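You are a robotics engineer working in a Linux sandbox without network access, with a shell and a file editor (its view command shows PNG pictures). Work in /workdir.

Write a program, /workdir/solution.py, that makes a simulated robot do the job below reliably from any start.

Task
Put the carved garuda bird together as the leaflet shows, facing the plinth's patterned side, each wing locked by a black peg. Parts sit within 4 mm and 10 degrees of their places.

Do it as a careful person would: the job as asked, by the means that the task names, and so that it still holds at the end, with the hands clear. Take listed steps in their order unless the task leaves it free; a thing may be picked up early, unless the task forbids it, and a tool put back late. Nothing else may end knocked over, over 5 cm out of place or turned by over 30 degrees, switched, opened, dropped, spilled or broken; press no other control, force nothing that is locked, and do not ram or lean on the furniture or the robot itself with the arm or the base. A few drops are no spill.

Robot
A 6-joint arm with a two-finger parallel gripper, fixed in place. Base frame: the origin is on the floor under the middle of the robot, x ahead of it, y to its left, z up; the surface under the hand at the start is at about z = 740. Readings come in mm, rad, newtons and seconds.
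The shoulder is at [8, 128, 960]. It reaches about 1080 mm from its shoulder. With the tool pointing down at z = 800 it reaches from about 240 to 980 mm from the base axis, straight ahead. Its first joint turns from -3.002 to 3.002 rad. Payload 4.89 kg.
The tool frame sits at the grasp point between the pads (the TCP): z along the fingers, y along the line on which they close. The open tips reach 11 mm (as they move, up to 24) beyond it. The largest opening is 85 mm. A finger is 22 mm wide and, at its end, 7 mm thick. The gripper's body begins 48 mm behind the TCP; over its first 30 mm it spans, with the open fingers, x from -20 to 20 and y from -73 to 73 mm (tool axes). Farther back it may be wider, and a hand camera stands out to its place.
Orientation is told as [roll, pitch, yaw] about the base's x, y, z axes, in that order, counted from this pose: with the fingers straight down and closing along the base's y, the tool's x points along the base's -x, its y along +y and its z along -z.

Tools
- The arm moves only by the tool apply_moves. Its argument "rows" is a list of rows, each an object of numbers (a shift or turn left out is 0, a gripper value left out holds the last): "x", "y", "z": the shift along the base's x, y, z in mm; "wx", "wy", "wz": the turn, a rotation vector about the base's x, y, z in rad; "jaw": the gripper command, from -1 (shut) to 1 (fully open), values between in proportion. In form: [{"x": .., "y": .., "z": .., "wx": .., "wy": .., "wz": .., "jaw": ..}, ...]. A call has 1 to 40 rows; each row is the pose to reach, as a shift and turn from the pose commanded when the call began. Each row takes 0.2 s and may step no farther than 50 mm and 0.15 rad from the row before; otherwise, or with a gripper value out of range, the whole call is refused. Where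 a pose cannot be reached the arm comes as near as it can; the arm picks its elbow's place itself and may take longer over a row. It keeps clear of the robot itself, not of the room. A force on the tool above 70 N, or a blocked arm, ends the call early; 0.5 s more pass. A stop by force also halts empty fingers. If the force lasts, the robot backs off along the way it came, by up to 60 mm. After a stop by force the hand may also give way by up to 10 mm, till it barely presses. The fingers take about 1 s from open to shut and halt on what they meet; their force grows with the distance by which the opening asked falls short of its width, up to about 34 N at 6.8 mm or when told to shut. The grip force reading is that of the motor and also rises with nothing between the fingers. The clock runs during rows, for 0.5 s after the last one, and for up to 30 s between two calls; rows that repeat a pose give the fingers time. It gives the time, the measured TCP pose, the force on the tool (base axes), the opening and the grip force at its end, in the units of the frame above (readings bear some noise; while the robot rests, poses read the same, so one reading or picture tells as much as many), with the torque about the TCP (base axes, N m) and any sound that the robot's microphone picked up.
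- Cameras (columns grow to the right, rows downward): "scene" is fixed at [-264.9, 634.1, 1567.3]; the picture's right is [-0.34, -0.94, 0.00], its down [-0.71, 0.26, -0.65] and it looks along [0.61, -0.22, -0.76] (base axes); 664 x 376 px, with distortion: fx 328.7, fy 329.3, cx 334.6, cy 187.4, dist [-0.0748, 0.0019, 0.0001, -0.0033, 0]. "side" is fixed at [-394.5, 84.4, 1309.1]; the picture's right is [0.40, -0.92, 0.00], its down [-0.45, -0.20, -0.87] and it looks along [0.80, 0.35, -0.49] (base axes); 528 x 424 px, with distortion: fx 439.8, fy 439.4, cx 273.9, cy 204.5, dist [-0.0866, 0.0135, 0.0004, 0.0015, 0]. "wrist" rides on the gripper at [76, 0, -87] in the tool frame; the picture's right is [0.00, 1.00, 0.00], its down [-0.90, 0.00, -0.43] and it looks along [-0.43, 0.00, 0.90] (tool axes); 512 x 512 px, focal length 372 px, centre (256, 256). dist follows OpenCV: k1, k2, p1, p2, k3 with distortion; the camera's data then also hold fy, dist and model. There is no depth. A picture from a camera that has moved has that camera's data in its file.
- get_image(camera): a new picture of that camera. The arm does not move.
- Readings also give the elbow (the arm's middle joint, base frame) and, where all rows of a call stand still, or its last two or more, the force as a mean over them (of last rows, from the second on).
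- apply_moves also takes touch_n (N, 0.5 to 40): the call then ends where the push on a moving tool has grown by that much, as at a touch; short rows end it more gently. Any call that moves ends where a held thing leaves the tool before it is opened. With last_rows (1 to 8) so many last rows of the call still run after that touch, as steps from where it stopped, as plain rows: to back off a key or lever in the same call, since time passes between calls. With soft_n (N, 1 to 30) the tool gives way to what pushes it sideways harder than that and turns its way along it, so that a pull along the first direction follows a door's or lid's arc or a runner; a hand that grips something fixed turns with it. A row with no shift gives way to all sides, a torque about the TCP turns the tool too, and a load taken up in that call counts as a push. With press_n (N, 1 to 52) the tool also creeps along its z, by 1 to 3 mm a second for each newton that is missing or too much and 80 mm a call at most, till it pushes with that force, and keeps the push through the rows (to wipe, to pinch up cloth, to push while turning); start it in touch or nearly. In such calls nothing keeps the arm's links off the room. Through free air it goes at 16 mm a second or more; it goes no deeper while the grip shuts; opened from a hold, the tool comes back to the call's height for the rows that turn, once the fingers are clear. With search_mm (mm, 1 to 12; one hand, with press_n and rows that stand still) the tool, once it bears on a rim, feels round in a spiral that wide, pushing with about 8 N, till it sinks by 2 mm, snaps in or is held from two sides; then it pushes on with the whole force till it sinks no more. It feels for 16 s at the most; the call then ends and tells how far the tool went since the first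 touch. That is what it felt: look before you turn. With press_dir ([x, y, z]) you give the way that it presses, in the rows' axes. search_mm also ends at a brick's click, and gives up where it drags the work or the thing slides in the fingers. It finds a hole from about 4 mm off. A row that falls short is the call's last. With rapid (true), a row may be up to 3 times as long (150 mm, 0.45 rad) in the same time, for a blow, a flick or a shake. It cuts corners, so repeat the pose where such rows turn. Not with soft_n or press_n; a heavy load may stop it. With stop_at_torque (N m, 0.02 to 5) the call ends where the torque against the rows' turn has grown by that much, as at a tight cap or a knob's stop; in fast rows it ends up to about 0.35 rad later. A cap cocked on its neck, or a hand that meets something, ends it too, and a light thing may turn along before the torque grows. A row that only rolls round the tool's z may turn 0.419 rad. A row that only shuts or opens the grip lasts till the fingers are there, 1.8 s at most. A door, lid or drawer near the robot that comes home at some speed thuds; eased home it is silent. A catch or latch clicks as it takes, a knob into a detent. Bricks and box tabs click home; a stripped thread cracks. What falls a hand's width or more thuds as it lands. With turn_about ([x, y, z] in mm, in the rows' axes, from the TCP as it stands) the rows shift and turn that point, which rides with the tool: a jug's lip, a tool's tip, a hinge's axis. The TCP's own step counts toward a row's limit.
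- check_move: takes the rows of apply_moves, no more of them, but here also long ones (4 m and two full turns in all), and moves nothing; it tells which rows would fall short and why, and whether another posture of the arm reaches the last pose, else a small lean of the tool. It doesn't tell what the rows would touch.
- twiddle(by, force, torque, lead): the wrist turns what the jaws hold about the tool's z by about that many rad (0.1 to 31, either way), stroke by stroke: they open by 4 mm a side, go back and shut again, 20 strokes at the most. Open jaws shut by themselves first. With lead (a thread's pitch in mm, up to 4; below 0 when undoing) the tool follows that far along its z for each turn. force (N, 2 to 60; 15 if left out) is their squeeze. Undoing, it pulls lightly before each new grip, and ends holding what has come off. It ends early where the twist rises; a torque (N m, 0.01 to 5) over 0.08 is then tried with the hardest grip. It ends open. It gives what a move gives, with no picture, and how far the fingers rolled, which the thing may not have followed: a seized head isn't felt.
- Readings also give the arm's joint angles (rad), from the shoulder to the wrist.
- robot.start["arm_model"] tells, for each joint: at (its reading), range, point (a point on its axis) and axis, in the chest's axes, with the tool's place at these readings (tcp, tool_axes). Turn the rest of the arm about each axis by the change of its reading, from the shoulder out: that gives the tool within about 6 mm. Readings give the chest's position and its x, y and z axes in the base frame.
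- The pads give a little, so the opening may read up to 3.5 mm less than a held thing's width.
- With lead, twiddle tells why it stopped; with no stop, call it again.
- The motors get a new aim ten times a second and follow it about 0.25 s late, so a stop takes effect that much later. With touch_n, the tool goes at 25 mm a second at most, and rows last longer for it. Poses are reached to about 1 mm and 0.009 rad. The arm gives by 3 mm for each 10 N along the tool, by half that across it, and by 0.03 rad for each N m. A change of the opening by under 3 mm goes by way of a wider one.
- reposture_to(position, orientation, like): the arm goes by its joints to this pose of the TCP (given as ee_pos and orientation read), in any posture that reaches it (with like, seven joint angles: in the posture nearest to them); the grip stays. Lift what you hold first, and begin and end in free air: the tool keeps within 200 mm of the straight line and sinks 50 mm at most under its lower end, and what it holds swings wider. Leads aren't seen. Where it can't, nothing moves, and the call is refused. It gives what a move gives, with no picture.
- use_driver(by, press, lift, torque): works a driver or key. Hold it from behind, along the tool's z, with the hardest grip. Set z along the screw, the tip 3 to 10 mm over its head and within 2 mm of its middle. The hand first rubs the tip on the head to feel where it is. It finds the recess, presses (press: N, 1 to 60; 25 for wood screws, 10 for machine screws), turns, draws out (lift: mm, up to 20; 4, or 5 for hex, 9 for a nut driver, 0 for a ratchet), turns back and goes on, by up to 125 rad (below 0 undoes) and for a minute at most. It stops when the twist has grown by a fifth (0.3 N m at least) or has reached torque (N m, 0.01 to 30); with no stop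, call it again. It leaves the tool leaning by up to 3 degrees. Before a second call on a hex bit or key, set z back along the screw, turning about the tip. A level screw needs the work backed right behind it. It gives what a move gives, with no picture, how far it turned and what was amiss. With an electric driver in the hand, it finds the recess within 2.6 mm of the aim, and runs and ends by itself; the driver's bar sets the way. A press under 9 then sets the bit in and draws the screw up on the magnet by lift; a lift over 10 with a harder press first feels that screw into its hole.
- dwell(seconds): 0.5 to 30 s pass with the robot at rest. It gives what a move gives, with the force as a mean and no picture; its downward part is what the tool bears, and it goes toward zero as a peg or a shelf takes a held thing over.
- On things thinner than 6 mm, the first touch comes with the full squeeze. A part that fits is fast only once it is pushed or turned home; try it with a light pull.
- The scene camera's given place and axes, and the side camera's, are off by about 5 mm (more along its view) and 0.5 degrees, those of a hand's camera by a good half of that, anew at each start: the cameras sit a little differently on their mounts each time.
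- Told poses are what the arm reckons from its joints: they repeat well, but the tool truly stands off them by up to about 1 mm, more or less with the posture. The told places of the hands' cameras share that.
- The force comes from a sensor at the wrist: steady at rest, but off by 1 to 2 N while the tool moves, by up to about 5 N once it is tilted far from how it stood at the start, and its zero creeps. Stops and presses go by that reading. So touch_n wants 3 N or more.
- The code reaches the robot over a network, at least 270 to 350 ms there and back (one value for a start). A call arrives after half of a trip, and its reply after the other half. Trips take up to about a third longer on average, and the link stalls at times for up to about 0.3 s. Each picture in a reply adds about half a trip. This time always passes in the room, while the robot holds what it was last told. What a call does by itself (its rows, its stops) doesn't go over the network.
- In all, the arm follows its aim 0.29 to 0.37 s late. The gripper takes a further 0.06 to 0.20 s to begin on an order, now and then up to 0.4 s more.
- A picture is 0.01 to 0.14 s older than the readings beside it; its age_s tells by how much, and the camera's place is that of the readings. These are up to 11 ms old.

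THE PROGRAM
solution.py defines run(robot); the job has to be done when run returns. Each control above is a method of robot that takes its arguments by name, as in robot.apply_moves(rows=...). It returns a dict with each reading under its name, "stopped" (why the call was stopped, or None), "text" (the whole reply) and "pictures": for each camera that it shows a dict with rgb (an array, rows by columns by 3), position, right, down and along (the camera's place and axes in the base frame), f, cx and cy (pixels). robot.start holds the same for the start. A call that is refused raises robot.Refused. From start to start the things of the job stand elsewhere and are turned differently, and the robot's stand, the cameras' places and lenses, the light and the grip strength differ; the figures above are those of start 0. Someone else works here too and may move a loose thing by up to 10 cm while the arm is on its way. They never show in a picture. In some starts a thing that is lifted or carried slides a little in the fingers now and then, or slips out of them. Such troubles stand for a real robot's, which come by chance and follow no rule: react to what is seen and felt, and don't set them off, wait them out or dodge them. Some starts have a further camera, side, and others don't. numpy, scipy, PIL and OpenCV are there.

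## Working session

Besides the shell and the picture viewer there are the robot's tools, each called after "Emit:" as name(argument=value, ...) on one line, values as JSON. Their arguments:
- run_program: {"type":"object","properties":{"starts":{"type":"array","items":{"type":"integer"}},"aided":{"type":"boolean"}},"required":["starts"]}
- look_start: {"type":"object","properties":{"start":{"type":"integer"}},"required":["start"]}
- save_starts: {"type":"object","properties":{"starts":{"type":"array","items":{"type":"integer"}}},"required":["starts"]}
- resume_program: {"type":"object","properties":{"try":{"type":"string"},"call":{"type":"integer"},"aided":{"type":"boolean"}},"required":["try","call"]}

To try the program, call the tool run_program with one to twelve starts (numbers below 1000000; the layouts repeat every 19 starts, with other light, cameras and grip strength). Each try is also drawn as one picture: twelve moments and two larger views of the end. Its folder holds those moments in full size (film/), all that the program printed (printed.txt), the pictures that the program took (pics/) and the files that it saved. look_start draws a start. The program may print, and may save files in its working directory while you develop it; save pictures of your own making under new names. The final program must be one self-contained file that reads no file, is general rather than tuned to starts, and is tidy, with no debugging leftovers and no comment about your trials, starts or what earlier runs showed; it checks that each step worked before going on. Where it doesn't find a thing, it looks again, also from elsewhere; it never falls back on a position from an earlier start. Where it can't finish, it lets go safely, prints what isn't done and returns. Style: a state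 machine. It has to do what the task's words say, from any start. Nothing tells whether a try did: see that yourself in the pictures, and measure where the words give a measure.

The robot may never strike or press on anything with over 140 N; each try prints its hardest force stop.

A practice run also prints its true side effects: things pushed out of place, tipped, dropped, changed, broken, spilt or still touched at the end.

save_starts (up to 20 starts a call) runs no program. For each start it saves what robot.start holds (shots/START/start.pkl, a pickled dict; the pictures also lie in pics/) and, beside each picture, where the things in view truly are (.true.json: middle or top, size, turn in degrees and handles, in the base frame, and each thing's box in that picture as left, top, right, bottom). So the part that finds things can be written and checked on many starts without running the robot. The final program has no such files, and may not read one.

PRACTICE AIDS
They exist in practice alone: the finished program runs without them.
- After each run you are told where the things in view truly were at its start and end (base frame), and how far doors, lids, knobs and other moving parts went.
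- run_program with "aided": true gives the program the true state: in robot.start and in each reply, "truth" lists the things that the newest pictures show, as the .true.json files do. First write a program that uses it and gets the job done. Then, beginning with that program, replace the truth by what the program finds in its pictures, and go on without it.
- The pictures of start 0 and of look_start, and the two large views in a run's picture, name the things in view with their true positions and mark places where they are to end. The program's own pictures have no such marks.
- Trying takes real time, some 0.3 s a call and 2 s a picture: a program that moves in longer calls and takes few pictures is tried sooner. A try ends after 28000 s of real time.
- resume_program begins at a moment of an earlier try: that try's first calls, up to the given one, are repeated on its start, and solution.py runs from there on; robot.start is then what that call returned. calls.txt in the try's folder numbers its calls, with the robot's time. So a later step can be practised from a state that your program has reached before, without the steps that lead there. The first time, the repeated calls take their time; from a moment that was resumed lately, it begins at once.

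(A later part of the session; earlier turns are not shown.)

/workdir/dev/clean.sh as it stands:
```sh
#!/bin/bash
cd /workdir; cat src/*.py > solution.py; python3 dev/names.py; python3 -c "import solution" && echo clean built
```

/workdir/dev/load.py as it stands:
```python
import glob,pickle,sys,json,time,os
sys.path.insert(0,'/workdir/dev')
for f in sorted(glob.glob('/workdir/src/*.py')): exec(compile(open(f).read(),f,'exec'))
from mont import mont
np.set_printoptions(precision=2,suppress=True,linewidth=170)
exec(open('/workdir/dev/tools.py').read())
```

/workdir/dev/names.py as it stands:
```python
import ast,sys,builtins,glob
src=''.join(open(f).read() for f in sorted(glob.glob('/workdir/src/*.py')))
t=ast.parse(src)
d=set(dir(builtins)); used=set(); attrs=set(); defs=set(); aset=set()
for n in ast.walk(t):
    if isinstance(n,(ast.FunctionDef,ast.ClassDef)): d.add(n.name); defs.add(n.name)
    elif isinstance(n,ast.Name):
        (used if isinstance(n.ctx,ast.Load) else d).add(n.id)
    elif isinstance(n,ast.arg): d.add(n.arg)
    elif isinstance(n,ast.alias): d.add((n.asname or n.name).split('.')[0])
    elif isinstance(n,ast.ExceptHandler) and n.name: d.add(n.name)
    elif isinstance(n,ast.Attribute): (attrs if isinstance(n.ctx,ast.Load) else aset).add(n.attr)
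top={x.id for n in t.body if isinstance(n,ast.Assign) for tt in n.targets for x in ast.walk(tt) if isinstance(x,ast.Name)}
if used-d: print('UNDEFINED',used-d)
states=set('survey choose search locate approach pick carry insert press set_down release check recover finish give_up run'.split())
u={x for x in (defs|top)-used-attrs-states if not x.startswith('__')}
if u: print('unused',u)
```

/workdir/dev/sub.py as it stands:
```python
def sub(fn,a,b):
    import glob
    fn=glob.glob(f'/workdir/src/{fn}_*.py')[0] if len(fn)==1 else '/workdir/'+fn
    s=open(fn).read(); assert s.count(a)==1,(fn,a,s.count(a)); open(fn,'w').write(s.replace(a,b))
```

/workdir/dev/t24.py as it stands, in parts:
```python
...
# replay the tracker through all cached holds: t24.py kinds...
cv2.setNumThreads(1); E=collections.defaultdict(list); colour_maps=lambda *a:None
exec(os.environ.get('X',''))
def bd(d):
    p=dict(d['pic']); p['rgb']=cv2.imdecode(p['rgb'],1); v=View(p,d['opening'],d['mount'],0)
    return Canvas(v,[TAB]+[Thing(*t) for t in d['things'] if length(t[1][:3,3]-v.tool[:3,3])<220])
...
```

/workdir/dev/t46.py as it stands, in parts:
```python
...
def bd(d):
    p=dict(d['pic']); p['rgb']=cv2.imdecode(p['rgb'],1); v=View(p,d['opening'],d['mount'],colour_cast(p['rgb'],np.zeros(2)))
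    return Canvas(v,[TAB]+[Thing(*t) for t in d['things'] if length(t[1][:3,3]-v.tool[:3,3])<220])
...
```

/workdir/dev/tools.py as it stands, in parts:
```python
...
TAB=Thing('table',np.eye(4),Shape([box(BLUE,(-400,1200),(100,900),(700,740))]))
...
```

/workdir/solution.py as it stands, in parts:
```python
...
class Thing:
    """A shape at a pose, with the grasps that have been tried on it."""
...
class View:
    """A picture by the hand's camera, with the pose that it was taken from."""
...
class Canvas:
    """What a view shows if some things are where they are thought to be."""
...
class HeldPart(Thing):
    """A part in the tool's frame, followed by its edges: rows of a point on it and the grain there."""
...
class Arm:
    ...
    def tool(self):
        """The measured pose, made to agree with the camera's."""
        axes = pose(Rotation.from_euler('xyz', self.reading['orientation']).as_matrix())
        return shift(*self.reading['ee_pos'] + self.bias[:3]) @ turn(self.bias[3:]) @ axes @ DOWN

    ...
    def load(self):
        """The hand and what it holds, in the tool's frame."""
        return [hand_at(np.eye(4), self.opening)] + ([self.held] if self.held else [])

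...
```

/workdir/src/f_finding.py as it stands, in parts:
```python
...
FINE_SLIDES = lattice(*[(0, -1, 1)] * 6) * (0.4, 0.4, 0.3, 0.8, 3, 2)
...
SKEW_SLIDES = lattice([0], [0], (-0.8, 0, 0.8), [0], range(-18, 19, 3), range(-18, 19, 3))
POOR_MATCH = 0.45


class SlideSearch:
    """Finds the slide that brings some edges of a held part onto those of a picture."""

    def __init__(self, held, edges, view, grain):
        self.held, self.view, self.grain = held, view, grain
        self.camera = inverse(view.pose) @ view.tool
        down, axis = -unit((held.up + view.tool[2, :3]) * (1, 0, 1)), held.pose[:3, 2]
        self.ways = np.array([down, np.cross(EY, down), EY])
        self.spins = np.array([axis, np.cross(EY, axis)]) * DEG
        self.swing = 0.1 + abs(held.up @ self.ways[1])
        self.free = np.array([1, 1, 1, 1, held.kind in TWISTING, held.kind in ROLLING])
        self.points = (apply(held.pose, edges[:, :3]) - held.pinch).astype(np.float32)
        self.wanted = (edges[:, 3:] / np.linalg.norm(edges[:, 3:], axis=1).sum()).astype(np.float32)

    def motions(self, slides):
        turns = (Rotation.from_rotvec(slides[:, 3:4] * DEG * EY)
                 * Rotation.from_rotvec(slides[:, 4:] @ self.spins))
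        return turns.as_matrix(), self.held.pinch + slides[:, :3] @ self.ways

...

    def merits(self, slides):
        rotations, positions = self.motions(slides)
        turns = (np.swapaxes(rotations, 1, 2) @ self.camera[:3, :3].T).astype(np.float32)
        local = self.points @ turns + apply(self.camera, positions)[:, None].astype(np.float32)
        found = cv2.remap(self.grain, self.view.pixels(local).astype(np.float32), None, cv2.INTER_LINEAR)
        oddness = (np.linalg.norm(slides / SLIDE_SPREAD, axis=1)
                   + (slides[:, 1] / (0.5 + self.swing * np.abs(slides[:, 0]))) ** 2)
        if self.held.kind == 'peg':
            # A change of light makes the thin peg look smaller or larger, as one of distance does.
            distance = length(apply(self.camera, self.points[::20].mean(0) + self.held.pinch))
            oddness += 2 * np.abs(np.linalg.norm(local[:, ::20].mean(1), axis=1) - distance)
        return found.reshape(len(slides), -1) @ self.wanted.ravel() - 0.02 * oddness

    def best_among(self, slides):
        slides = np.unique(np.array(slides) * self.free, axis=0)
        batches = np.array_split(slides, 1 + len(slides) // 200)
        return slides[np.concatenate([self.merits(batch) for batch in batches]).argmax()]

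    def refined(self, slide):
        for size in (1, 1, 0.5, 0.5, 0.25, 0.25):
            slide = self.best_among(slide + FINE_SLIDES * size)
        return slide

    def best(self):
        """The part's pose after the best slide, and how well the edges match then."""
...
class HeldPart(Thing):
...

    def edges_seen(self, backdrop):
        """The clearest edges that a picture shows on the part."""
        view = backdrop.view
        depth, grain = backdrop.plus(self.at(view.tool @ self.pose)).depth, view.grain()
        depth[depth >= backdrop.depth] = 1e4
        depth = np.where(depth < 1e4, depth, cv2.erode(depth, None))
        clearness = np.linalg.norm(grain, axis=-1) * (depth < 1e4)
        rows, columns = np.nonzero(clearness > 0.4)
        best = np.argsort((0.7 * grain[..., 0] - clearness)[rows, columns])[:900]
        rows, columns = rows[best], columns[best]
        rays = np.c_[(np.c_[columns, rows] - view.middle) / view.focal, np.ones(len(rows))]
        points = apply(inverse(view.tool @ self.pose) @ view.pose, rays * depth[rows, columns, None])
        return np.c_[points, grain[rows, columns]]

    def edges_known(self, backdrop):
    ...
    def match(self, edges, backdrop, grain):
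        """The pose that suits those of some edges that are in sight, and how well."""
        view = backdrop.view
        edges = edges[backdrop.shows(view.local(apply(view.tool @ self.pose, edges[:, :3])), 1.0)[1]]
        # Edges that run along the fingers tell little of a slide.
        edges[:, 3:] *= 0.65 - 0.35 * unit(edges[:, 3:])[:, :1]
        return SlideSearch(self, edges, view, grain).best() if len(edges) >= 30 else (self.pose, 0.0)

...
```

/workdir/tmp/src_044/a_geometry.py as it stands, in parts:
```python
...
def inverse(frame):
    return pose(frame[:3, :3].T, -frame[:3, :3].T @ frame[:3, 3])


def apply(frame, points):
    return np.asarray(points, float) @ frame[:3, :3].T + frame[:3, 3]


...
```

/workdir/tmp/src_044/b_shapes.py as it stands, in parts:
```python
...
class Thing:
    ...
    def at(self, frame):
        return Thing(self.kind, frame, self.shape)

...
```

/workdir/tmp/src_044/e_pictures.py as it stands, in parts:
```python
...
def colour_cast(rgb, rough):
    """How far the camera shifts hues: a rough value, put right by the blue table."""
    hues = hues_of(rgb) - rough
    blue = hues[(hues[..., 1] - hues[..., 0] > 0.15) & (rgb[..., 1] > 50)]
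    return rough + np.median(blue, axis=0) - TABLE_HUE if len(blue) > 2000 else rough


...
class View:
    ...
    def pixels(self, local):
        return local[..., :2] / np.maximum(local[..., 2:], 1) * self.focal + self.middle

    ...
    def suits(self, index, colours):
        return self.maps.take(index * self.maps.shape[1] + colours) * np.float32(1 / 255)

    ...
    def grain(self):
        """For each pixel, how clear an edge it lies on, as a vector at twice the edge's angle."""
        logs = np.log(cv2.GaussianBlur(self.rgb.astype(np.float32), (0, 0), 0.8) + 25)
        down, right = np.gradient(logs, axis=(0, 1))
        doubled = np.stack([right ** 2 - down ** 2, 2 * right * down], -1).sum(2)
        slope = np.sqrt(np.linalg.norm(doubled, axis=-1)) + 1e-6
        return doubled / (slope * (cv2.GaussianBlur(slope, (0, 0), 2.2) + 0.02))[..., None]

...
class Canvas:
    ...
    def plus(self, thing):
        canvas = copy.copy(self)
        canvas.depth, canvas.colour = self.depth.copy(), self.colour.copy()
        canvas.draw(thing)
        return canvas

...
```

```bash
cd /workdir && python3 - <<'E'
exec(open('dev/sub.py').read())
sub('f','''    """Finds the slide that brings some edges of a held part onto those of a picture."""

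    def __init__(self, held, edges, view, grain):
        self.held, self.view, self.grain = held, view, grain
''','''    """Finds the slide that brings a held part's edges and colours onto those of a picture."""

    def __init__(self, held, edges, backdrop, grain):
        self.held, self.grain = held, grain
        self.view = view = backdrop.view
''')
sub('f','''axis=1).sum()).astype(np.float32)

''','''axis=1).sum()).astype(np.float32)
        spots, self.colours = held.colours_shown(backdrop)
        self.spots = (apply(held.pose, spots) - held.pinch).astype(np.float32)

''')
sub('f','''    def merits(self, slides):
        rotations, positions = self.motions(slides)
        turns = (np.swapaxes(rotations, 1, 2) @ self.camera[:3, :3].T).astype(np.float32)
        local = self.points @ turns + apply(self.camera, positions)[:, None].astype(np.float32)
''','''    def local(self, points, slides):
        """Some points after each of some slides, in the camera's axes."""
        rotations, positions = self.motions(slides)
        turns = (np.swapaxes(rotations, 1, 2) @ self.camera[:3, :3].T).astype(np.float32)
        return points @ turns + apply(self.camera, positions)[:, None].astype(np.float32)

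    def merits(self, slides):
        local = self.local(self.points, slides)
''')
sub('f','''    def best_among(self, slides):
        slides = np.unique(np.array(slides) * self.free, axis=0)
        batches = np.array_split(slides, 1 + len(slides) // 200)
        return slides[np.concatenate([self.merits(batch) for batch in batches]).argmax()]
''','''    def merits_with_colours(self, slides):
        """Edges of what lies behind the part can match by chance; its colours then do not."""
        index = self.view.index(self.view.pixels(self.local(self.spots, slides)))
        return self.merits(slides) + PAINT_WEIGHT * self.view.suits(index, self.colours).sum(1) / (len(self.spots) + 10)

    def best_among(self, slides, fine=False):
        slides = np.unique(np.array(slides) * self.free, axis=0)
        judge = self.merits if fine else self.merits_with_colours
        batches = np.array_split(slides, 1 + len(slides) // 200)
        return slides[np.concatenate([judge(batch) for batch in batches]).argmax()]
''')
sub('f','self.best_among(slide + FINE_SLIDES * size)','self.best_among(slide + FINE_SLIDES * size, fine=True)')
sub('f','POOR_MATCH = 0.45\n','POOR_MATCH = 0.45\nPAINT_WEIGHT = 0.5\n')
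sub('f','''        rows, columns = rows[best], columns[best]
        rays = np.c_[(np.c_[columns, rows] - view.middle) / view.focal, np.ones(len(rows))]
        points = apply(inverse(view.tool @ self.pose) @ view.pose, rays * depth[rows, columns, None])
        return np.c_[points, grain[rows, columns]]
''','''        rows, columns = rows[best], columns[best]
        return np.c_[self.points_at(view, depth, rows, columns), grain[rows, columns]]
''')
sub('f','''    def edges_seen(self, backdrop):
''','''    def points_at(self, view, depth, rows, columns):
        """The points behind some pixels, in the part's frame."""
        rays = np.c_[(np.c_[columns, rows] - view.middle) / view.focal, np.ones(len(rows))]
        return apply(inverse(view.tool @ self.pose) @ view.pose, rays * depth[rows, columns, None])

    def colours_shown(self, backdrop, each=60):
        """Some points in sight, about as many for each colour of the part, and their colours."""
        canvas = backdrop.plus(self.at(backdrop.view.tool @ self.pose))
        rows, columns = np.nonzero(canvas.depth < backdrop.depth)
        colours = canvas.colour[rows, columns]
        areas = np.maximum(np.bincount(colours)[colours], 3 * each)
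        some = np.random.default_rng(0).random(len(rows)) < each / areas
        return self.points_at(backdrop.view, canvas.depth, rows[some], columns[some]), colours[some]

    def edges_seen(self, backdrop):
''')
sub('f','return SlideSearch(self, edges, view, grain).best() if','return SlideSearch(self, edges, backdrop, grain).best() if')
sub('dev/t24.py','; colour_maps=lambda *a:None','')
sub('dev/t24.py',"d['mount'],0)","d['mount'],colour_cast(p['rgb'],np.zeros(2)))")
E
time OMP_NUM_THREADS=1 python3 dev/t24.py tail crest; sleep 200; cat tmp/t24_base.txt
```

```text
028_start1_674_crest 0°1.8m85 0°2.9m82 T0°2.1m146 1°2.0m81 T0°2.2m137
('crest', False) 74 [0.47 1.08 0.68] good merits [0.45 0.5  0.55 0.68]
('tail', False) 76 [0.27 1.03 0.55] good merits [0.33 0.36 0.4  0.55]
real	1m12.222s
user	1m10.559s
sys	0m0.434s
```

```bash
cd /workdir && (OMP_NUM_THREADS=1 python3 -u dev/t24.py leg body wing peg neck head > tmp/t24_new.txt 2>&1 &) ; sleep 560; cat tmp/t24_base.txt; echo; cat tmp/t24_new.txt
```

```text
028_start0_306_wing 4°1.0m48
028_start10_94_leg 2°3.4m81 2°2.8m81 T2°3.6m135 2°3.6m81 T2°3.5m137 3°3.7m81 T2°3.5m115
028_start13_546_neck 2°3.1m66 2°2.9m66 T2°4.2m71 1°3.2m50 T5°5.1m71 6°4.1m46 T7°4.6m117
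028_start13_615_neck 1°3.2m71 1°3.7m72 T0°3.5m120 0°4.4m72 T0°4.3m122 0°3.5m71 T2°4.5m115
028_start1_434_peg 0°1.6m71 3°1.1m70 T1°1.5m81
028_start3_161_wing 0°2.7m84 0°2.8m86 T0°2.3m103 T0°2.9m86
028_start3_195_wing 5°4.2m94 5°4.1m96 T5°4.4m124 T1°4.6m104
028_start3_460_neck 0°1.6m74 1°1.5m71 T3°1.7m89 3°1.1m72 T4°1.7m114 3°1.0m71 T2°1.2m118
031_start46_266_wing 1°2.5m99 1°2.1m90 T1°2.0m91 T1°3.0m92
031_start46_301_wing 1°2.4m102 1°2.7m104 T1°2.5m129 T1°2.6m97
032_start51_170_wing 2°2.4m90 2°2.1m91 T2°2.7m103 T2°2.4m64
032_start51_408_neck 4°2.2m50 6°3.1m50 T7°3.3m107 7°3.2m49 T7°2.7m102 6°2.5m50 T7°2.5m107
032_start52_141_body 0°2.9m132 0°2.5m132 T0°2.2m158
032_start52_175_wing 0°2.5m96 1°2.9m97 T1°2.3m102 T0°2.3m67
032_start52_211_wing 2°3.3m88 2°3.2m91 T2°3.7m108 T2°2.6m54
032_start54_95_leg 0°10.0m68 1°9.5m65 T0°9.6m115
032_start55_209_wing 2°3.8m101 1°4.1m102 T1°3.6m115 T1°4.0m79
032_start55_393_peg 1°1.2m73 2°0.9m68 T5°3.1m60 4°3.4m57 T13°3.7m48 12°3.1m64 T13°3.5m67
032_start56_171_wing 2°3.1m63 1°1.7m80 T1°2.1m113 T1°1.7m112
032_start63_209_wing 2°3.6m90 2°2.8m93 T2°2.6m124 T2°2.9m99
038_start1026_215_wing 0°2.8m106 0°3.1m104 T0°2.4m102 T0°2.7m56
038_start57_305_peg 3°0.7m49 3°0.8m53 T3°0.9m99
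040_start74_181_wing 0°1.5m111 0°1.8m112 T1°2.2m130 T1°2.7m101
040_start93_172_wing 3°4.2m110 3°3.9m111 T3°4.5m142 T3°4.2m127
040_start93_226_wing 3°2.8m100 3°2.4m103 T3°2.3m127 2°3.2m103 T2°2.5m131 2°3.2m104 T3°2.1m128
('body', False) 95 [0.22 1.38 1.35] good merits [0.93 1.14 1.18 1.33]
('head', False) 75 [0.52 0.99 0.9 ] good merits [0.66 0.7  0.81 0.9 ]
('leg', False) 193 [0.28 1.11 1.  ] good merits [0.33 0.73 0.83 1.01]
('neck', False) 88 [0.82 1.38 0.96] good merits [0.51 0.59 0.72 1.09]
('peg', False) 171 [0.92 1.05 0.8 ] good merits [0.35 0.49 0.62 0.82]
('wing', False) 188 [0.6  1.78 1.02] good merits [0.56 0.73 0.91 1.03]

028_start0_306_wing 4°1.0m48
028_start13_546_neck 2°3.1m66 2°2.9m66 T2°4.2m71 1°3.2m50 T5°5.1m71 6°4.1m46 T7°4.6m117
028_start13_615_neck 1°3.2m71 1°3.7m72 T0°3.5m120 0°4.4m72 T0°4.3m122 0°3.5m71 T2°4.5m115
028_start3_161_wing 0°2.7m84 0°2.8m86 T0°2.3m103 T0°2.9m86
028_start3_195_wing 5°4.2m94 5°4.1m96 T5°4.4m124 T1°4.6m104
028_start3_460_neck 0°1.6m74 1°1.5m71 T3°1.6m89 3°1.0m72 T4°1.5m113 3°0.9m72 T2°1.2m118
031_start46_266_wing 1°2.5m99 1°2.1m90 T1°2.0m91 T1°3.0m92
031_start46_301_wing 1°2.4m102 1°2.7m104 T1°2.5m129 T1°2.6m97
032_start51_170_wing 2°2.4m90 2°2.1m91 T2°2.7m103 T2°2.4m64
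032_start51_408_neck 4°2.2m50 6°3.1m50 T7°3.3m107 7°3.2m49 T7°2.7m102 6°2.5m50 T7°2.5m107
032_start52_141_body 0°2.9m132 0°2.5m132 T0°2.2m158
032_start52_175_wing 0°2.5m96 1°2.9m97 T1°2.3m102 T0°2.3m67
032_start52_211_wing 2°3.3m88 2°3.2m91 T2°3.7m108 T2°2.6m54
032_start54_95_leg 0°10.0m68 1°9.5m65 T0°9.6m115
032_start55_209_wing 2°3.8m101 1°4.1m102 T1°3.6m115 T1°4.0m79
032_start55_393_peg 1°1.2m73 2°0.9m68 T5°3.1m60 4°3.4m57 T13°3.7m48 12°3.1m64 T13°3.5m67
032_start63_209_wing 2°3.6m90 2°2.8m93 T2°2.6m124 T2°2.9m99
038_start1026_215_wing 0°2.8m106 0°3.1m104 T0°2.4m102 T0°2.7m56
038_start57_305_peg 3°0.7m49 3°0.8m53 T3°0.9m99
```

```bash
cd /workdir && while pgrep -f dev/t24.py >/dev/null; do sleep 3; [ $(grep -c "good merits" tmp/t24_new.txt) -ge 6 ] && break; done; tail -8 tmp/t24_new.txt; python3 - <<'E'
exec(open('dev/sub.py').read())
sub('f','''        return self.merits(slides) + PAINT_WEIGHT * self.view.suits(index, self.colours).sum(1) / (len(self.spots) + 10)
''','''        suits = self.view.suits(index, self.colours).sum(1) / (len(self.spots) + 10)
        return self.merits(slides) + suits / 2
''')
sub('f','PAINT_WEIGHT = 0.5\n','')
E
dev/clean.sh && cp solution.py tmp/solution_045.py && cp -r src tmp/src_045; awk 'length>110' solution.py | wc -l
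python3 - <<'E'
exec(open('/workdir/dev/load.py').read())
# the part wholly out of sight must not raise
S=pickle.load(open('holds/044_start101_402_tail.pkl','rb'))
def bd(d):
    p=dict(d['pic']); p['rgb']=cv2.imdecode(p['rgb'],1); return Canvas(View(p,d['opening'],d['mount'],0),[TAB])
b=bd(S['pick']); H=HeldPart(Thing('tail',b.view.tool@S['pose']),S['point'],b); b=bd(S['views'][0]); b.depth[:]=1
print([a.shape for a in H.colours_shown(b)], SlideSearch(H,H.first_edges,b,b.view.grain()).best()[1])
E
```

```text
040_start93_172_wing 3°4.2m110 3°3.9m111 T3°4.5m142 T3°4.2m127
040_start93_226_wing 3°2.8m100 3°2.4m103 T3°2.3m127 2°3.2m103 T2°2.5m131 2°3.2m104 T3°2.1m128
('body', False) 95 [0.22 1.38 1.35] good merits [0.93 1.14 1.18 1.33]
('head', False) 75 [0.52 0.99 0.9 ] good merits [0.66 0.7  0.81 0.9 ]
('leg', False) 193 [0.26 1.08 1.  ] good merits [0.33 0.73 0.82 1.01]
('neck', False) 88 [0.83 1.38 0.96] good merits [0.51 0.59 0.72 1.09]
('peg', False) 171 [0.92 1.05 0.8 ] good merits [0.35 0.49 0.62 0.82]
('wing', False) 188 [0.6  1.78 1.02] good merits [0.56 0.64 0.9  1.02]
unused {'shove'}
clean built
0
[(0, 3), (0,)] 0.4520009319806718
```

Emit:
run_program(starts=[105,106,107,108,109,110,111,112,113,114,115,120])

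```text
start 105: the program ran to its end; ended at 921 s after 460 calls; force stops 0; side effects: none; picture: runs/045_start105/film.png
truly, at the start (base frame, mm): bird plinth middle [623.0, -45.0, 754.0], turned -50.0 degrees; carved bird body middle [414.0, -43.0, 768.0], turned -115.0 degrees; bird leg middle [554.0, 279.0, 780.0], turned 76.0 degrees; carved wing middle [847.0, -225.0, 793.0], turned 134.0 degrees; black locking peg middle [379.0, 202.0, 768.0], turned 49.0 degrees; bird leg middle [329.0, 332.0, 780.0], turned -37.0 degrees; carved wing middle [848.0, -362.0, 793.0], turned -46.0 degrees; black locking peg middle [344.0, 78.0, 746.0], turned 29.0 degrees; fan-shaped tail middle [740.0, -259.0, 807.0], turned -46.0 degrees; bird neck middle [303.0, 208.0, 768.0], turned 48.0 degrees; beaked bird head middle [485.0, -146.0, 756.0], turned 5.0 degrees; red crest middle [521.0, 77.0, 773.0], turned -46.0 degrees
truly, at the end (base frame, mm): bird plinth middle [623.0, -45.0, 754.0], turned -50.0 degrees; carved bird body middle [628.0, -40.0, 846.0], turned -49.0 degrees; bird leg middle [632.0, -56.0, 791.0], turned -50.0 degrees; carved wing middle [679.0, -93.0, 885.0], turned -49.0 degrees; black locking peg middle [643.0, -51.0, 865.0], turned 75.0 degrees; bird leg middle [613.0, -33.0, 791.0], turned -50.0 degrees; carved wing middle [583.0, 18.0, 885.0], turned 131.0 degrees; black locking peg middle [619.0, -23.0, 865.0], turned 53.0 degrees; fan-shaped tail middle [648.0, -23.0, 915.0], turned -50.0 degrees; bird neck middle [613.0, -53.0, 889.0], turned 131.0 degrees; beaked bird head middle [606.0, -59.0, 922.0], turned -49.0 degrees; red crest middle [614.0, -52.0, 949.0], turned 40.0 degrees; bird leaflet middle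 [850.0, 114.0, 873.0], turned -54.0 degrees; leg holder middle [499.0, 161.0, 751.0], turned -46.0 degrees; wing holder middle [839.0, -288.0, 753.0], turned -46.0 degrees
The bird is put together.

start 106: the program ran to its end; ended at 870 s after 431 calls; force stops 0; side effects: none; picture: runs/045_start106/film.png
truly, at the start (base frame, mm): bird plinth middle [492.0, 357.0, 754.0], turned 132.0 degrees; carved bird body middle [351.0, 292.0, 768.0], turned 80.0 degrees; bird leg middle [227.0, 653.0, 780.0], turned 162.0 degrees; carved wing middle [806.0, 471.0, 793.0], turned 170.0 degrees; black locking peg middle [277.0, 402.0, 746.0], turned -90.0 degrees; bird leg middle [250.0, 340.0, 780.0], turned -135.0 degrees; carved wing middle [887.0, 361.0, 793.0], turned -10.0 degrees; black locking peg middle [191.0, 407.0, 746.0], turned -100.0 degrees; fan-shaped tail middle [739.0, 381.0, 807.0], turned -10.0 degrees; bird neck middle [420.0, 481.0, 768.0], turned -87.0 degrees; beaked bird head middle [646.0, 311.0, 756.0], turned 122.0 degrees; red crest middle [293.0, 487.0, 773.0], turned 3.0 degrees
truly, at the end (base frame, mm): bird plinth middle [492.0, 357.0, 754.0], turned 132.0 degrees; carved bird body middle [486.0, 352.0, 846.0], turned 133.0 degrees; bird leg middle [482.0, 368.0, 791.0], turned 132.0 degrees; carved wing middle [434.0, 403.0, 885.0], turned 133.0 degrees; black locking peg middle [471.0, 363.0, 865.0], turned 53.0 degrees; bird leg middle [502.0, 346.0, 791.0], turned 133.0 degrees; carved wing middle [533.0, 295.0, 885.0], turned -47.0 degrees; black locking peg middle [496.0, 336.0, 865.0], turned -147.0 degrees; fan-shaped tail middle [467.0, 335.0, 915.0], turned -48.0 degrees; bird neck middle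 [501.0, 366.0, 889.0], turned -136.0 degrees; beaked bird head middle [508.0, 372.0, 922.0], turned 133.0 degrees; red crest middle [501.0, 366.0, 949.0], turned 43.0 degrees; bird leaflet middle [555.0, 700.0, 873.0], turned -10.0 degrees; wing holder middle [836.0, 415.0, 753.0], turned -10.0 degrees; leg holder middle [217.0, 527.0, 751.0], turned 3.0 degrees
The bird is put together.

start 107: the program ran to its end; ended at 998 s after 525 calls; force stops 0; side effects: none; picture: runs/045_start107/film.png
truly, at the start (base frame, mm): bird plinth middle [511.0, 376.0, 754.0], turned -9.0 degrees; carved bird body middle [442.0, 223.0, 768.0], turned -139.0 degrees; bird leg middle [159.0, 620.0, 780.0], turned 28.0 degrees; carved wing middle [816.0, 390.0, 793.0], turned 154.0 degrees; black locking peg middle [99.0, 372.0, 746.0], turned 32.0 degrees; bird leg middle [381.0, 297.0, 780.0], turned -81.0 degrees; carved wing middle [864.0, 262.0, 793.0], turned -26.0 degrees; black locking peg middle [64.0, 552.0, 746.0], turned 80.0 degrees; fan-shaped tail middle [727.0, 322.0, 807.0], turned -26.0 degrees; bird neck middle [256.0, 615.0, 768.0], turned -28.0 degrees; beaked bird head middle [739.0, 185.0, 756.0], turned 47.0 degrees; red crest middle [338.0, 376.0, 773.0], turned -7.0 degrees; leg holder middle [269.0, 427.0, 751.0], turned -7.0 degrees; bird leaflet middle [570.0, 634.0, 873.0], turned -14.0 degrees
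truly, at the end (base frame, mm): bird plinth middle [511.0, 376.0, 754.0], turned -9.0 degrees; carved bird body middle [513.0, 383.0, 846.0], turned -9.0 degrees; bird leg middle [496.0, 378.0, 791.0], turned -9.0 degrees; carved wing middle [441.0, 399.0, 885.0], turned 170.0 degrees; black locking peg middle [495.0, 390.0, 865.0], turned 81.0 degrees; bird leg middle [527.0, 373.0, 791.0], turned -10.0 degrees; carved wing middle [586.0, 374.0, 885.0], turned -9.0 degrees; black locking peg middle [532.0, 383.0, 865.0], turned -110.0 degrees; fan-shaped tail middle [517.0, 408.0, 915.0], turned 171.0 degrees; bird neck middle [509.0, 363.0, 889.0], turned -9.0 degrees; beaked bird head middle [508.0, 353.0, 922.0], turned -9.0 degrees; red crest middle [509.0, 362.0, 949.0], turned 81.0 degrees; bird leaflet middle [570.0, 634.0, 873.0], turned -14.0 degrees; leg holder middle [269.0, 427.0, 751.0], turned -7.0 degrees
CARRY: the head slipped out of the fingers
The bird is put together.

start 108: the program ran to its end; ended at 952 s after 487 calls; force stops 0; side effects: none; picture: runs/045_start108/film.png
truly, at the start (base frame, mm): bird plinth middle [405.0, 552.0, 754.0], turned -9.0 degrees; carved bird body middle [330.0, 399.0, 768.0], turned 136.0 degrees; bird leg middle [35.0, 419.0, 780.0], turned 116.0 degrees; carved wing middle [646.0, 514.0, 793.0], turned -179.0 degrees; black locking peg middle [-63.0, 756.0, 746.0], turned -93.0 degrees; bird leg middle [-25.0, 598.0, 780.0], turned 136.0 degrees; carved wing middle [747.0, 421.0, 793.0], turned 1.0 degrees; black locking peg middle [12.0, 497.0, 746.0], turned -100.0 degrees; fan-shaped tail middle [597.0, 413.0, 807.0], turned 1.0 degrees; bird neck middle [171.0, 446.0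, 751.0], turned 174.0 degrees; beaked bird head middle [502.0, 371.0, 756.0], turned -173.0 degrees; red crest middle [232.0, 545.0, 773.0], turned -13.0 degrees
truly, at the end (base frame, mm): bird plinth middle [405.0, 552.0, 754.0], turned -9.0 degrees; carved bird body middle [407.0, 560.0, 846.0], turned -10.0 degrees; bird leg middle [391.0, 555.0, 791.0], turned -9.0 degrees; carved wing middle [480.0, 551.0, 885.0], turned -10.0 degrees; black locking peg middle [426.0, 561.0, 865.0], turned 47.0 degrees; bird leg middle [421.0, 550.0, 791.0], turned -10.0 degrees; carved wing middle [336.0, 576.0, 885.0], turned 170.0 degrees; black locking peg middle [390.0, 567.0, 865.0], turned 58.0 degrees; fan-shaped tail middle [412.0, 586.0, 915.0], turned -10.0 degrees; bird neck middle [403.0, 540.0, 889.0], turned -10.0 degrees; beaked bird head middle [402.0, 530.0, 922.0], turned -9.0 degrees; red crest middle [404.0, 539.0, 949.0], turned 81.0 degrees; leg holder middle [168.0, 603.0, 751.0], turned -13.0 degrees; bird leaflet middle [419.0, 826.0, 873.0], turned -12.0 degrees; wing holder middle [687.0, 465.0, 753.0], turned 1.0 degrees
The bird is put together.

start 109: the program ran to its end; ended at 834 s after 444 calls; force stops 0; side effects: none; picture: runs/045_start109/film.png
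truly, at the start (base frame, mm): bird plinth middle [577.0, 54.0, 754.0], turned -54.0 degrees; carved bird body middle [404.0, 8.0, 768.0], turned -11.0 degrees; bird leg middle [331.0, 94.0, 780.0], turned 172.0 degrees; carved wing middle [828.0, -120.0, 793.0], turned 118.0 degrees; black locking peg middle [247.0, 363.0, 746.0], turned 135.0 degrees; bird leg middle [453.0, 421.0, 780.0], turned 84.0 degrees; carved wing middle [791.0, -252.0, 793.0], turned -62.0 degrees; black locking peg middle [560.0, 369.0, 746.0], turned -133.0 degrees; fan-shaped tail middle [716.0, -122.0, 807.0], turned -62.0 degrees; bird neck middle [246.0, 183.0, 768.0], turned 65.0 degrees; beaked bird head middle [541.0, -113.0, 756.0], turned -150.0 degrees; red crest middle [462.0, 130.0, 773.0], turned -47.0 degrees; leg holder middle [442.0, 214.0, 751.0], turned -47.0 degrees; bird leaflet middle [796.0, 211.0, 873.0], turned -56.0 degrees
truly, at the end (base frame, mm): bird plinth middle [578.0, 53.0, 754.0], turned -54.0 degrees; carved bird body middle [584.0, 57.0, 846.0], turned -54.0 degrees; bird leg middle [569.0, 66.0, 791.0], turned -54.0 degrees; carved wing middle [544.0, 119.0, 885.0], turned 126.0 degrees; black locking peg middle [598.0, 45.0, 865.0], turned 137.0 degrees; bird leg middle [586.0, 41.0, 791.0], turned -54.0 degrees; carved wing middle [630.0, 0.0, 885.0], turned -54.0 degrees; black locking peg middle [576.0, 75.0, 865.0], turned 40.0 degrees; fan-shaped tail middle [605.0, 72.0, 915.0], turned -54.0 degrees; bird neck middle [568.0, 46.0, 889.0], turned 126.0 degrees; beaked bird head middle [561.0, 40.0, 922.0], turned -54.0 degrees; red crest middle [568.0, 46.0, 949.0], turned 37.0 degrees; leg holder middle [442.0, 214.0, 751.0], turned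 -47.0 degrees; bird leaflet middle [796.0, 211.0, 873.0], turned -56.0 degrees
The bird is put together.

start 110: the program ran to its end; ended at 955 s after 475 calls; force stops 0; side effects: none; picture: runs/045_start110/film.png
truly, at the start (base frame, mm): bird plinth middle [480.0, 423.0, 754.0], turned -31.0 degrees; carved bird body middle [410.0, 283.0, 768.0], turned 34.0 degrees; bird leg middle [313.0, 309.0, 780.0], turned 137.0 degrees; carved wing middle [749.0, 365.0, 793.0], turned -177.0 degrees; black locking peg middle [258.0, 562.0, 746.0], turned 30.0 degrees; bird leg middle [30.0, 395.0, 780.0], turned -81.0 degrees; carved wing middle [852.0, 275.0, 793.0], turned 3.0 degrees; black locking peg middle [227.0, 628.0, 746.0], turned 153.0 degrees; fan-shaped tail middle [703.0, 262.0, 807.0], turned 3.0 degrees; bird neck middle [294.0, 593.0, 768.0], turned -143.0 degrees; beaked bird head middle [588.0, 225.0, 756.0], turned -173.0 degrees; red crest middle [275.0, 402.0, 773.0], turned -10.0 degrees; leg holder middle [209.0, 457.0, 751.0], turned -10.0 degrees; bird leaflet middle [543.0, 653.0, 873.0], turned -16.0 degrees
truly, at the end (base frame, mm): bird plinth middle [480.0, 423.0, 754.0], turned -31.0 degrees; carved bird body middle [484.0, 429.0, 846.0], turned -30.0 degrees; bird leg middle [493.0, 415.0, 791.0], turned -31.0 degrees; carved wing middle [549.0, 396.0, 885.0], turned -30.0 degrees; black locking peg middle [502.0, 424.0, 865.0], turned 152.0 degrees; bird leg middle [467.0, 430.0, 791.0], turned -31.0 degrees; carved wing middle [423.0, 469.0, 885.0], turned 150.0 degrees; black locking peg middle [470.0, 442.0, 865.0], turned 94.0 degrees; fan-shaped tail middle [497.0, 452.0, 915.0], turned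 -30.0 degrees; bird neck middle [474.0, 411.0, 889.0], turned -120.0 degrees; beaked bird head middle [470.0, 403.0, 922.0], turned -31.0 degrees; red crest middle [475.0, 412.0, 949.0], turned 59.0 degrees; bird leaflet middle [543.0, 653.0, 873.0], turned -16.0 degrees; leg holder middle [209.0, 457.0, 751.0], turned -10.0 degrees
The bird is put together.

start 111: the program ran to its end; ended at 1066 s after 554 calls; force stops 0; side effects: none; picture: runs/045_start111/film.png
truly, at the start (base frame, mm): bird plinth middle [441.0, 517.0, 754.0], turned -9.0 degrees; carved bird body middle [272.0, 367.0, 768.0], turned -23.0 degrees; bird leg middle [94.0, 403.0, 780.0], turned -105.0 degrees; carved wing middle [644.0, 491.0, 793.0], turned -175.0 degrees; black locking peg middle [31.0, 558.0, 759.0], turned -9.0 degrees; bird leg middle [230.0, 713.0, 753.0], turned -23.0 degrees; carved wing middle [750.0, 404.0, 793.0], turned 5.0 degrees; black locking peg middle [25.0, 465.0, 746.0], turned -13.0 degrees; fan-shaped tail middle [601.0, 387.0, 807.0], turned 5.0 degrees; bird neck middle [161.0, 753.0, 768.0], turned -25.0 degrees; beaked bird head middle [463.0, 316.0, 756.0], turned 61.0 degrees; red crest middle [222.0, 545.0, 773.0], turned -9.0 degrees; leg holder middle [155.0, 599.0, 751.0], turned -9.0 degrees
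truly, at the end (base frame, mm): bird plinth middle [441.0, 517.0, 754.0], turned -9.0 degrees; carved bird body middle [442.0, 524.0, 846.0], turned -9.0 degrees; bird leg middle [456.0, 515.0, 791.0], turned -9.0 degrees; carved wing middle [515.0, 517.0, 885.0], turned -9.0 degrees; black locking peg middle [461.0, 526.0, 865.0], turned -30.0 degrees; bird leg middle [426.0, 519.0, 791.0], turned -9.0 degrees; carved wing middle [371.0, 539.0, 885.0], turned 171.0 degrees; black locking peg middle [425.0, 531.0, 865.0], turned 64.0 degrees; fan-shaped tail middle [447.0, 550.0, 915.0], turned -10.0 degrees; bird neck middle [440.0, 504.0, 889.0], turned 81.0 degrees; beaked bird head middle [439.0, 495.0, 922.0], turned -9.0 degrees; red crest middle [440.0, 505.0, 949.0], turned 81.0 degrees; bird leaflet middle [474.0, 780.0, 873.0], turned -10.0 degrees; leg holder middle [155.0, 599.0, 751.0], turned -9.0 degrees; wing holder middle [687.0, 444.0, 753.0], turned 5.0 degrees
INSERT: the left leg does not go in
The bird is put together.

start 112: the program ran to its end; ended at 880 s after 437 calls; force stops 0; side effects: none; picture: runs/045_start112/film.png
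truly, at the start (base frame, mm): bird plinth middle [370.0, 446.0, 754.0], turned -9.0 degrees; carved bird body middle [199.0, 319.0, 768.0], turned 37.0 degrees; bird leg middle [121.0, 299.0, 780.0], turned 65.0 degrees; carved wing middle [657.0, 417.0, 793.0], turned 178.0 degrees; black locking peg middle [17.0, 351.0, 746.0], turned -73.0 degrees; bird leg middle [76.0, 650.0, 780.0], turned 92.0 degrees; carved wing middle [752.0, 318.0, 793.0], turned -2.0 degrees; black locking peg middle [-44.0, 474.0, 745.0], turned -62.0 degrees; fan-shaped tail middle [602.0, 319.0, 807.0], turned -2.0 degrees; bird neck middle [234.0, 388.0, 768.0], turned -170.0 degrees; beaked bird head middle [418.0, 264.0, 756.0], turned 25.0 degrees; red crest middle [169.0, 460.0, 773.0], turned -17.0 degrees; bird leaflet middle [441.0, 680.0, 873.0], turned -16.0 degrees; wing holder middle [694.0, 365.0, 753.0], turned -2.0 degrees
truly, at the end (base frame, mm): bird plinth middle [370.0, 446.0, 754.0], turned -9.0 degrees; carved bird body middle [372.0, 453.0, 846.0], turned -9.0 degrees; bird leg middle [355.0, 449.0, 791.0], turned -9.0 degrees; carved wing middle [444.0, 444.0, 885.0], turned -10.0 degrees; black locking peg middle [354.0, 460.0, 865.0], turned 93.0 degrees; bird leg middle [385.0, 444.0, 791.0], turned -10.0 degrees; carved wing middle [300.0, 469.0, 885.0], turned 171.0 degrees; black locking peg middle [391.0, 454.0, 865.0], turned 69.0 degrees; fan-shaped tail middle [376.0, 479.0, 915.0], turned -9.0 degrees; bird neck middle [369.0, 433.0, 889.0], turned -102.0 degrees; beaked bird head middle [367.0, 424.0, 922.0], turned -10.0 degrees; red crest middle [369.0, 434.0, 949.0], turned 80.0 degrees; bird leaflet middle [441.0, 680.0, 873.0], turned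 -16.0 degrees; leg holder middle [110.0, 523.0, 751.0], turned -17.0 degrees
The bird is put together.

start 113: the program ran to its end; ended at 949 s after 478 calls; force stops 0; side effects: none; picture: runs/045_start113/film.png
truly, at the start (base frame, mm): bird plinth middle [412.0, 512.0, 754.0], turned 8.0 degrees; carved bird body middle [329.0, 306.0, 768.0], turned 166.0 degrees; bird leg middle [180.0, 395.0, 780.0], turned 109.0 degrees; carved wing middle [683.0, 449.0, 793.0], turned -176.0 degrees; black locking peg middle [-35.0, 570.0, 746.0], turned -64.0 degrees; bird leg middle [135.0, 337.0, 780.0], turned -127.0 degrees; carved wing middle [789.0, 362.0, 793.0], turned 4.0 degrees; black locking peg middle [104.0, 413.0, 746.0], turned -140.0 degrees; fan-shaped tail middle [641.0, 346.0, 807.0], turned 4.0 degrees; bird neck middle [22.0, 372.0, 768.0], turned 52.0 degrees; beaked bird head middle [571.0, 276.0, 756.0], turned -107.0 degrees; red crest middle [213.0, 437.0, 773.0], turned -27.0 degrees; leg holder middle [166.0, 510.0, 751.0], turned -27.0 degrees
truly, at the end (base frame, mm): bird plinth middle [412.0, 512.0, 754.0], turned 8.0 degrees; carved bird body middle [412.0, 519.0, 846.0], turned 7.0 degrees; bird leg middle [428.0, 514.0, 791.0], turned 8.0 degrees; carved wing middle [484.0, 533.0, 885.0], turned 8.0 degrees; black locking peg middle [394.0, 521.0, 865.0], turned 176.0 degrees; bird leg middle [398.0, 510.0, 791.0], turned 8.0 degrees; carved wing middle [339.0, 514.0, 885.0], turned -173.0 degrees; black locking peg middle [430.0, 526.0, 865.0], turned -139.0 degrees; fan-shaped tail middle [409.0, 545.0, 915.0], turned 8.0 degrees; bird neck middle [415.0, 500.0, 889.0], turned 6.0 degrees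; beaked bird head middle [416.0, 490.0, 922.0], turned 8.0 degrees; red crest middle [415.0, 500.0, 949.0], turned 97.0 degrees; bird leaflet middle [479.0, 725.0, 873.0], turned 3.0 degrees; leg holder middle [166.0, 510.0, 751.0], turned -27.0 degrees; wing holder middle [727.0, 403.0, 753.0], turned 4.0 degrees
LOCATE: the peg is not where it was
The bird is put together.

start 114: the program ran to its end; ended at 834 s after 440 calls; force stops 0; side effects: none; picture: runs/045_start114/film.png
truly, at the start (base frame, mm): bird plinth middle [429.0, 527.0, 754.0], turned 5.0 degrees; carved bird body middle [327.0, 385.0, 768.0], turned -81.0 degrees; bird leg middle [234.0, 418.0, 780.0], turned -96.0 degrees; carved wing middle [719.0, 493.0, 793.0], turned 171.0 degrees; black locking peg middle [-22.0, 587.0, 745.0], turned 113.0 degrees; bird leg middle [159.0, 390.0, 780.0], turned -64.0 degrees; carved wing middle [802.0, 383.0, 793.0], turned -9.0 degrees; black locking peg middle [72.0, 391.0, 746.0], turned -102.0 degrees; fan-shaped tail middle [654.0, 402.0, 807.0], turned -9.0 degrees; bird neck middle [512.0, 304.0, 768.0], turned -33.0 degrees; beaked bird head middle [523.0, 379.0, 756.0], turned -151.0 degrees; red crest middle [198.0, 520.0, 773.0], turned -33.0 degrees; wing holder middle [751.0, 437.0, 753.0], turned -9.0 degrees
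truly, at the end (base frame, mm): bird plinth middle [429.0, 527.0, 754.0], turned 5.0 degrees; carved bird body middle [428.0, 534.0, 846.0], turned 5.0 degrees; bird leg middle [444.0, 528.0, 791.0], turned 6.0 degrees; carved wing middle [355.0, 531.0, 885.0], turned -175.0 degrees; black locking peg middle [409.0, 536.0, 865.0], turned -171.0 degrees; bird leg middle [414.0, 525.0, 791.0], turned 6.0 degrees; carved wing middle [500.0, 544.0, 885.0], turned 5.0 degrees; black locking peg middle [446.0, 539.0, 865.0], turned -74.0 degrees; fan-shaped tail middle [426.0, 559.0, 915.0], turned 5.0 degrees; bird neck middle [429.0, 514.0, 889.0], turned 96.0 degrees; beaked bird head middle [430.0, 505.0, 922.0], turned 6.0 degrees; red crest middle [429.0, 514.0, 949.0], turned -84.0 degrees; bird leaflet middle [498.0, 742.0, 873.0], turned -7.0 degrees; leg holder middle [158.0, 596.0, 751.0], turned -33.0 degrees
The bird is put together.

start 115: the program ran to its end; ended at 891 s after 453 calls; force stops 0; side effects: none; picture: runs/045_start115/film.png
truly, at the start (base frame, mm): bird plinth middle [512.0, 446.0, 754.0], turned -9.0 degrees; carved bird body middle [328.0, 321.0, 768.0], turned 6.0 degrees; bird leg middle [228.0, 375.0, 780.0], turned 68.0 degrees; carved wing middle [755.0, 419.0, 793.0], turned -169.0 degrees; black locking peg middle [64.0, 456.0, 746.0], turned -82.0 degrees; bird leg middle [206.0, 637.0, 780.0], turned -106.0 degrees; carved wing middle [870.0, 344.0, 793.0], turned 11.0 degrees; black locking peg middle [163.0, 352.0, 746.0], turned -61.0 degrees; fan-shaped tail middle [724.0, 312.0, 807.0], turned 11.0 degrees; bird neck middle [116.0, 612.0, 768.0], turned 126.0 degrees; beaked bird head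 middle [452.0, 279.0, 756.0], turned 85.0 degrees; red crest middle [334.0, 447.0, 773.0], turned -6.0 degrees; leg holder middle [264.0, 498.0, 751.0], turned -6.0 degrees
truly, at the end (base frame, mm): bird plinth middle [512.0, 446.0, 754.0], turned -9.0 degrees; carved bird body middle [513.0, 454.0, 846.0], turned -10.0 degrees; bird leg middle [526.0, 444.0, 791.0], turned -9.0 degrees; carved wing middle [586.0, 445.0, 885.0], turned -9.0 degrees; black locking peg middle [532.0, 454.0, 865.0], turned 92.0 degrees; bird leg middle [497.0, 449.0, 791.0], turned -9.0 degrees; carved wing middle [441.0, 470.0, 885.0], turned 170.0 degrees; black locking peg middle [495.0, 461.0, 865.0], turned 56.0 degrees; fan-shaped tail middle [517.0, 480.0, 915.0], turned -9.0 degrees; bird neck middle [510.0, 434.0, 889.0], turned 174.0 degrees; beaked bird head middle [508.0, 425.0, 922.0], turned -9.0 degrees; red crest middle [509.0, 435.0, 949.0], turned 81.0 degrees; bird leaflet middle [544.0, 704.0, 873.0], turned -11.0 degrees; leg holder middle [264.0, 498.0, 751.0], turned -6.0 degrees; wing holder middle [803.0, 377.0, 753.0], turned 11.0 degrees
The bird is put together.

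start 120: the program ran to its end; ended at 890 s after 451 calls; force stops 0; side effects: none; picture: runs/045_start120/film.png
truly, at the start (base frame, mm): bird plinth middle [512.0, 517.0, 754.0], turned -9.0 degrees; carved bird body middle [384.0, 359.0, 768.0], turned 83.0 degrees; bird leg middle [100.0, 687.0, 780.0], turned -158.0 degrees; carved wing middle [780.0, 508.0, 793.0], turned 155.0 degrees; black locking peg middle [182.0, 778.0, 746.0], turned -115.0 degrees; bird leg middle [131.0, 447.0, 780.0], turned -145.0 degrees; carved wing middle [830.0, 380.0, 793.0], turned -25.0 degrees; black locking peg middle [241.0, 526.0, 767.0], turned 3.0 degrees; fan-shaped tail middle [692.0, 438.0, 807.0], turned -25.0 degrees; bird neck middle [362.0, 460.0, 768.0], turned 16.0 degrees; beaked bird head middle [595.0, 339.0, 756.0], turned 143.0 degrees; red crest middle [340.0, 531.0, 773.0], turned 3.0 degrees; leg holder middle [263.0, 569.0, 751.0], turned 3.0 degrees
truly, at the end (base frame, mm): bird plinth middle [512.0, 517.0, 754.0], turned -9.0 degrees; carved bird body middle [513.0, 524.0, 846.0], turned -10.0 degrees; bird leg middle [527.0, 515.0, 791.0], turned -9.0 degrees; carved wing middle [586.0, 515.0, 885.0], turned -10.0 degrees; black locking peg middle [496.0, 531.0, 865.0], turned 88.0 degrees; bird leg middle [497.0, 520.0, 791.0], turned -9.0 degrees; carved wing middle [442.0, 540.0, 885.0], turned 171.0 degrees; black locking peg middle [532.0, 525.0, 865.0], turned -63.0 degrees; fan-shaped tail middle [517.0, 550.0, 915.0], turned 170.0 degrees; bird neck middle [510.0, 504.0, 889.0], turned 83.0 degrees; beaked bird head middle [508.0, 495.0, 922.0], turned -9.0 degrees; red crest middle [510.0, 504.0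, 949.0], turned 80.0 degrees; leg holder middle [263.0, 569.0, 751.0], turned 3.0 degrees; bird leaflet middle [543.0, 789.0, 873.0], turned -7.0 degrees; wing holder middle [795.0, 446.0, 753.0], turned -25.0 degrees
The bird is put together.
```

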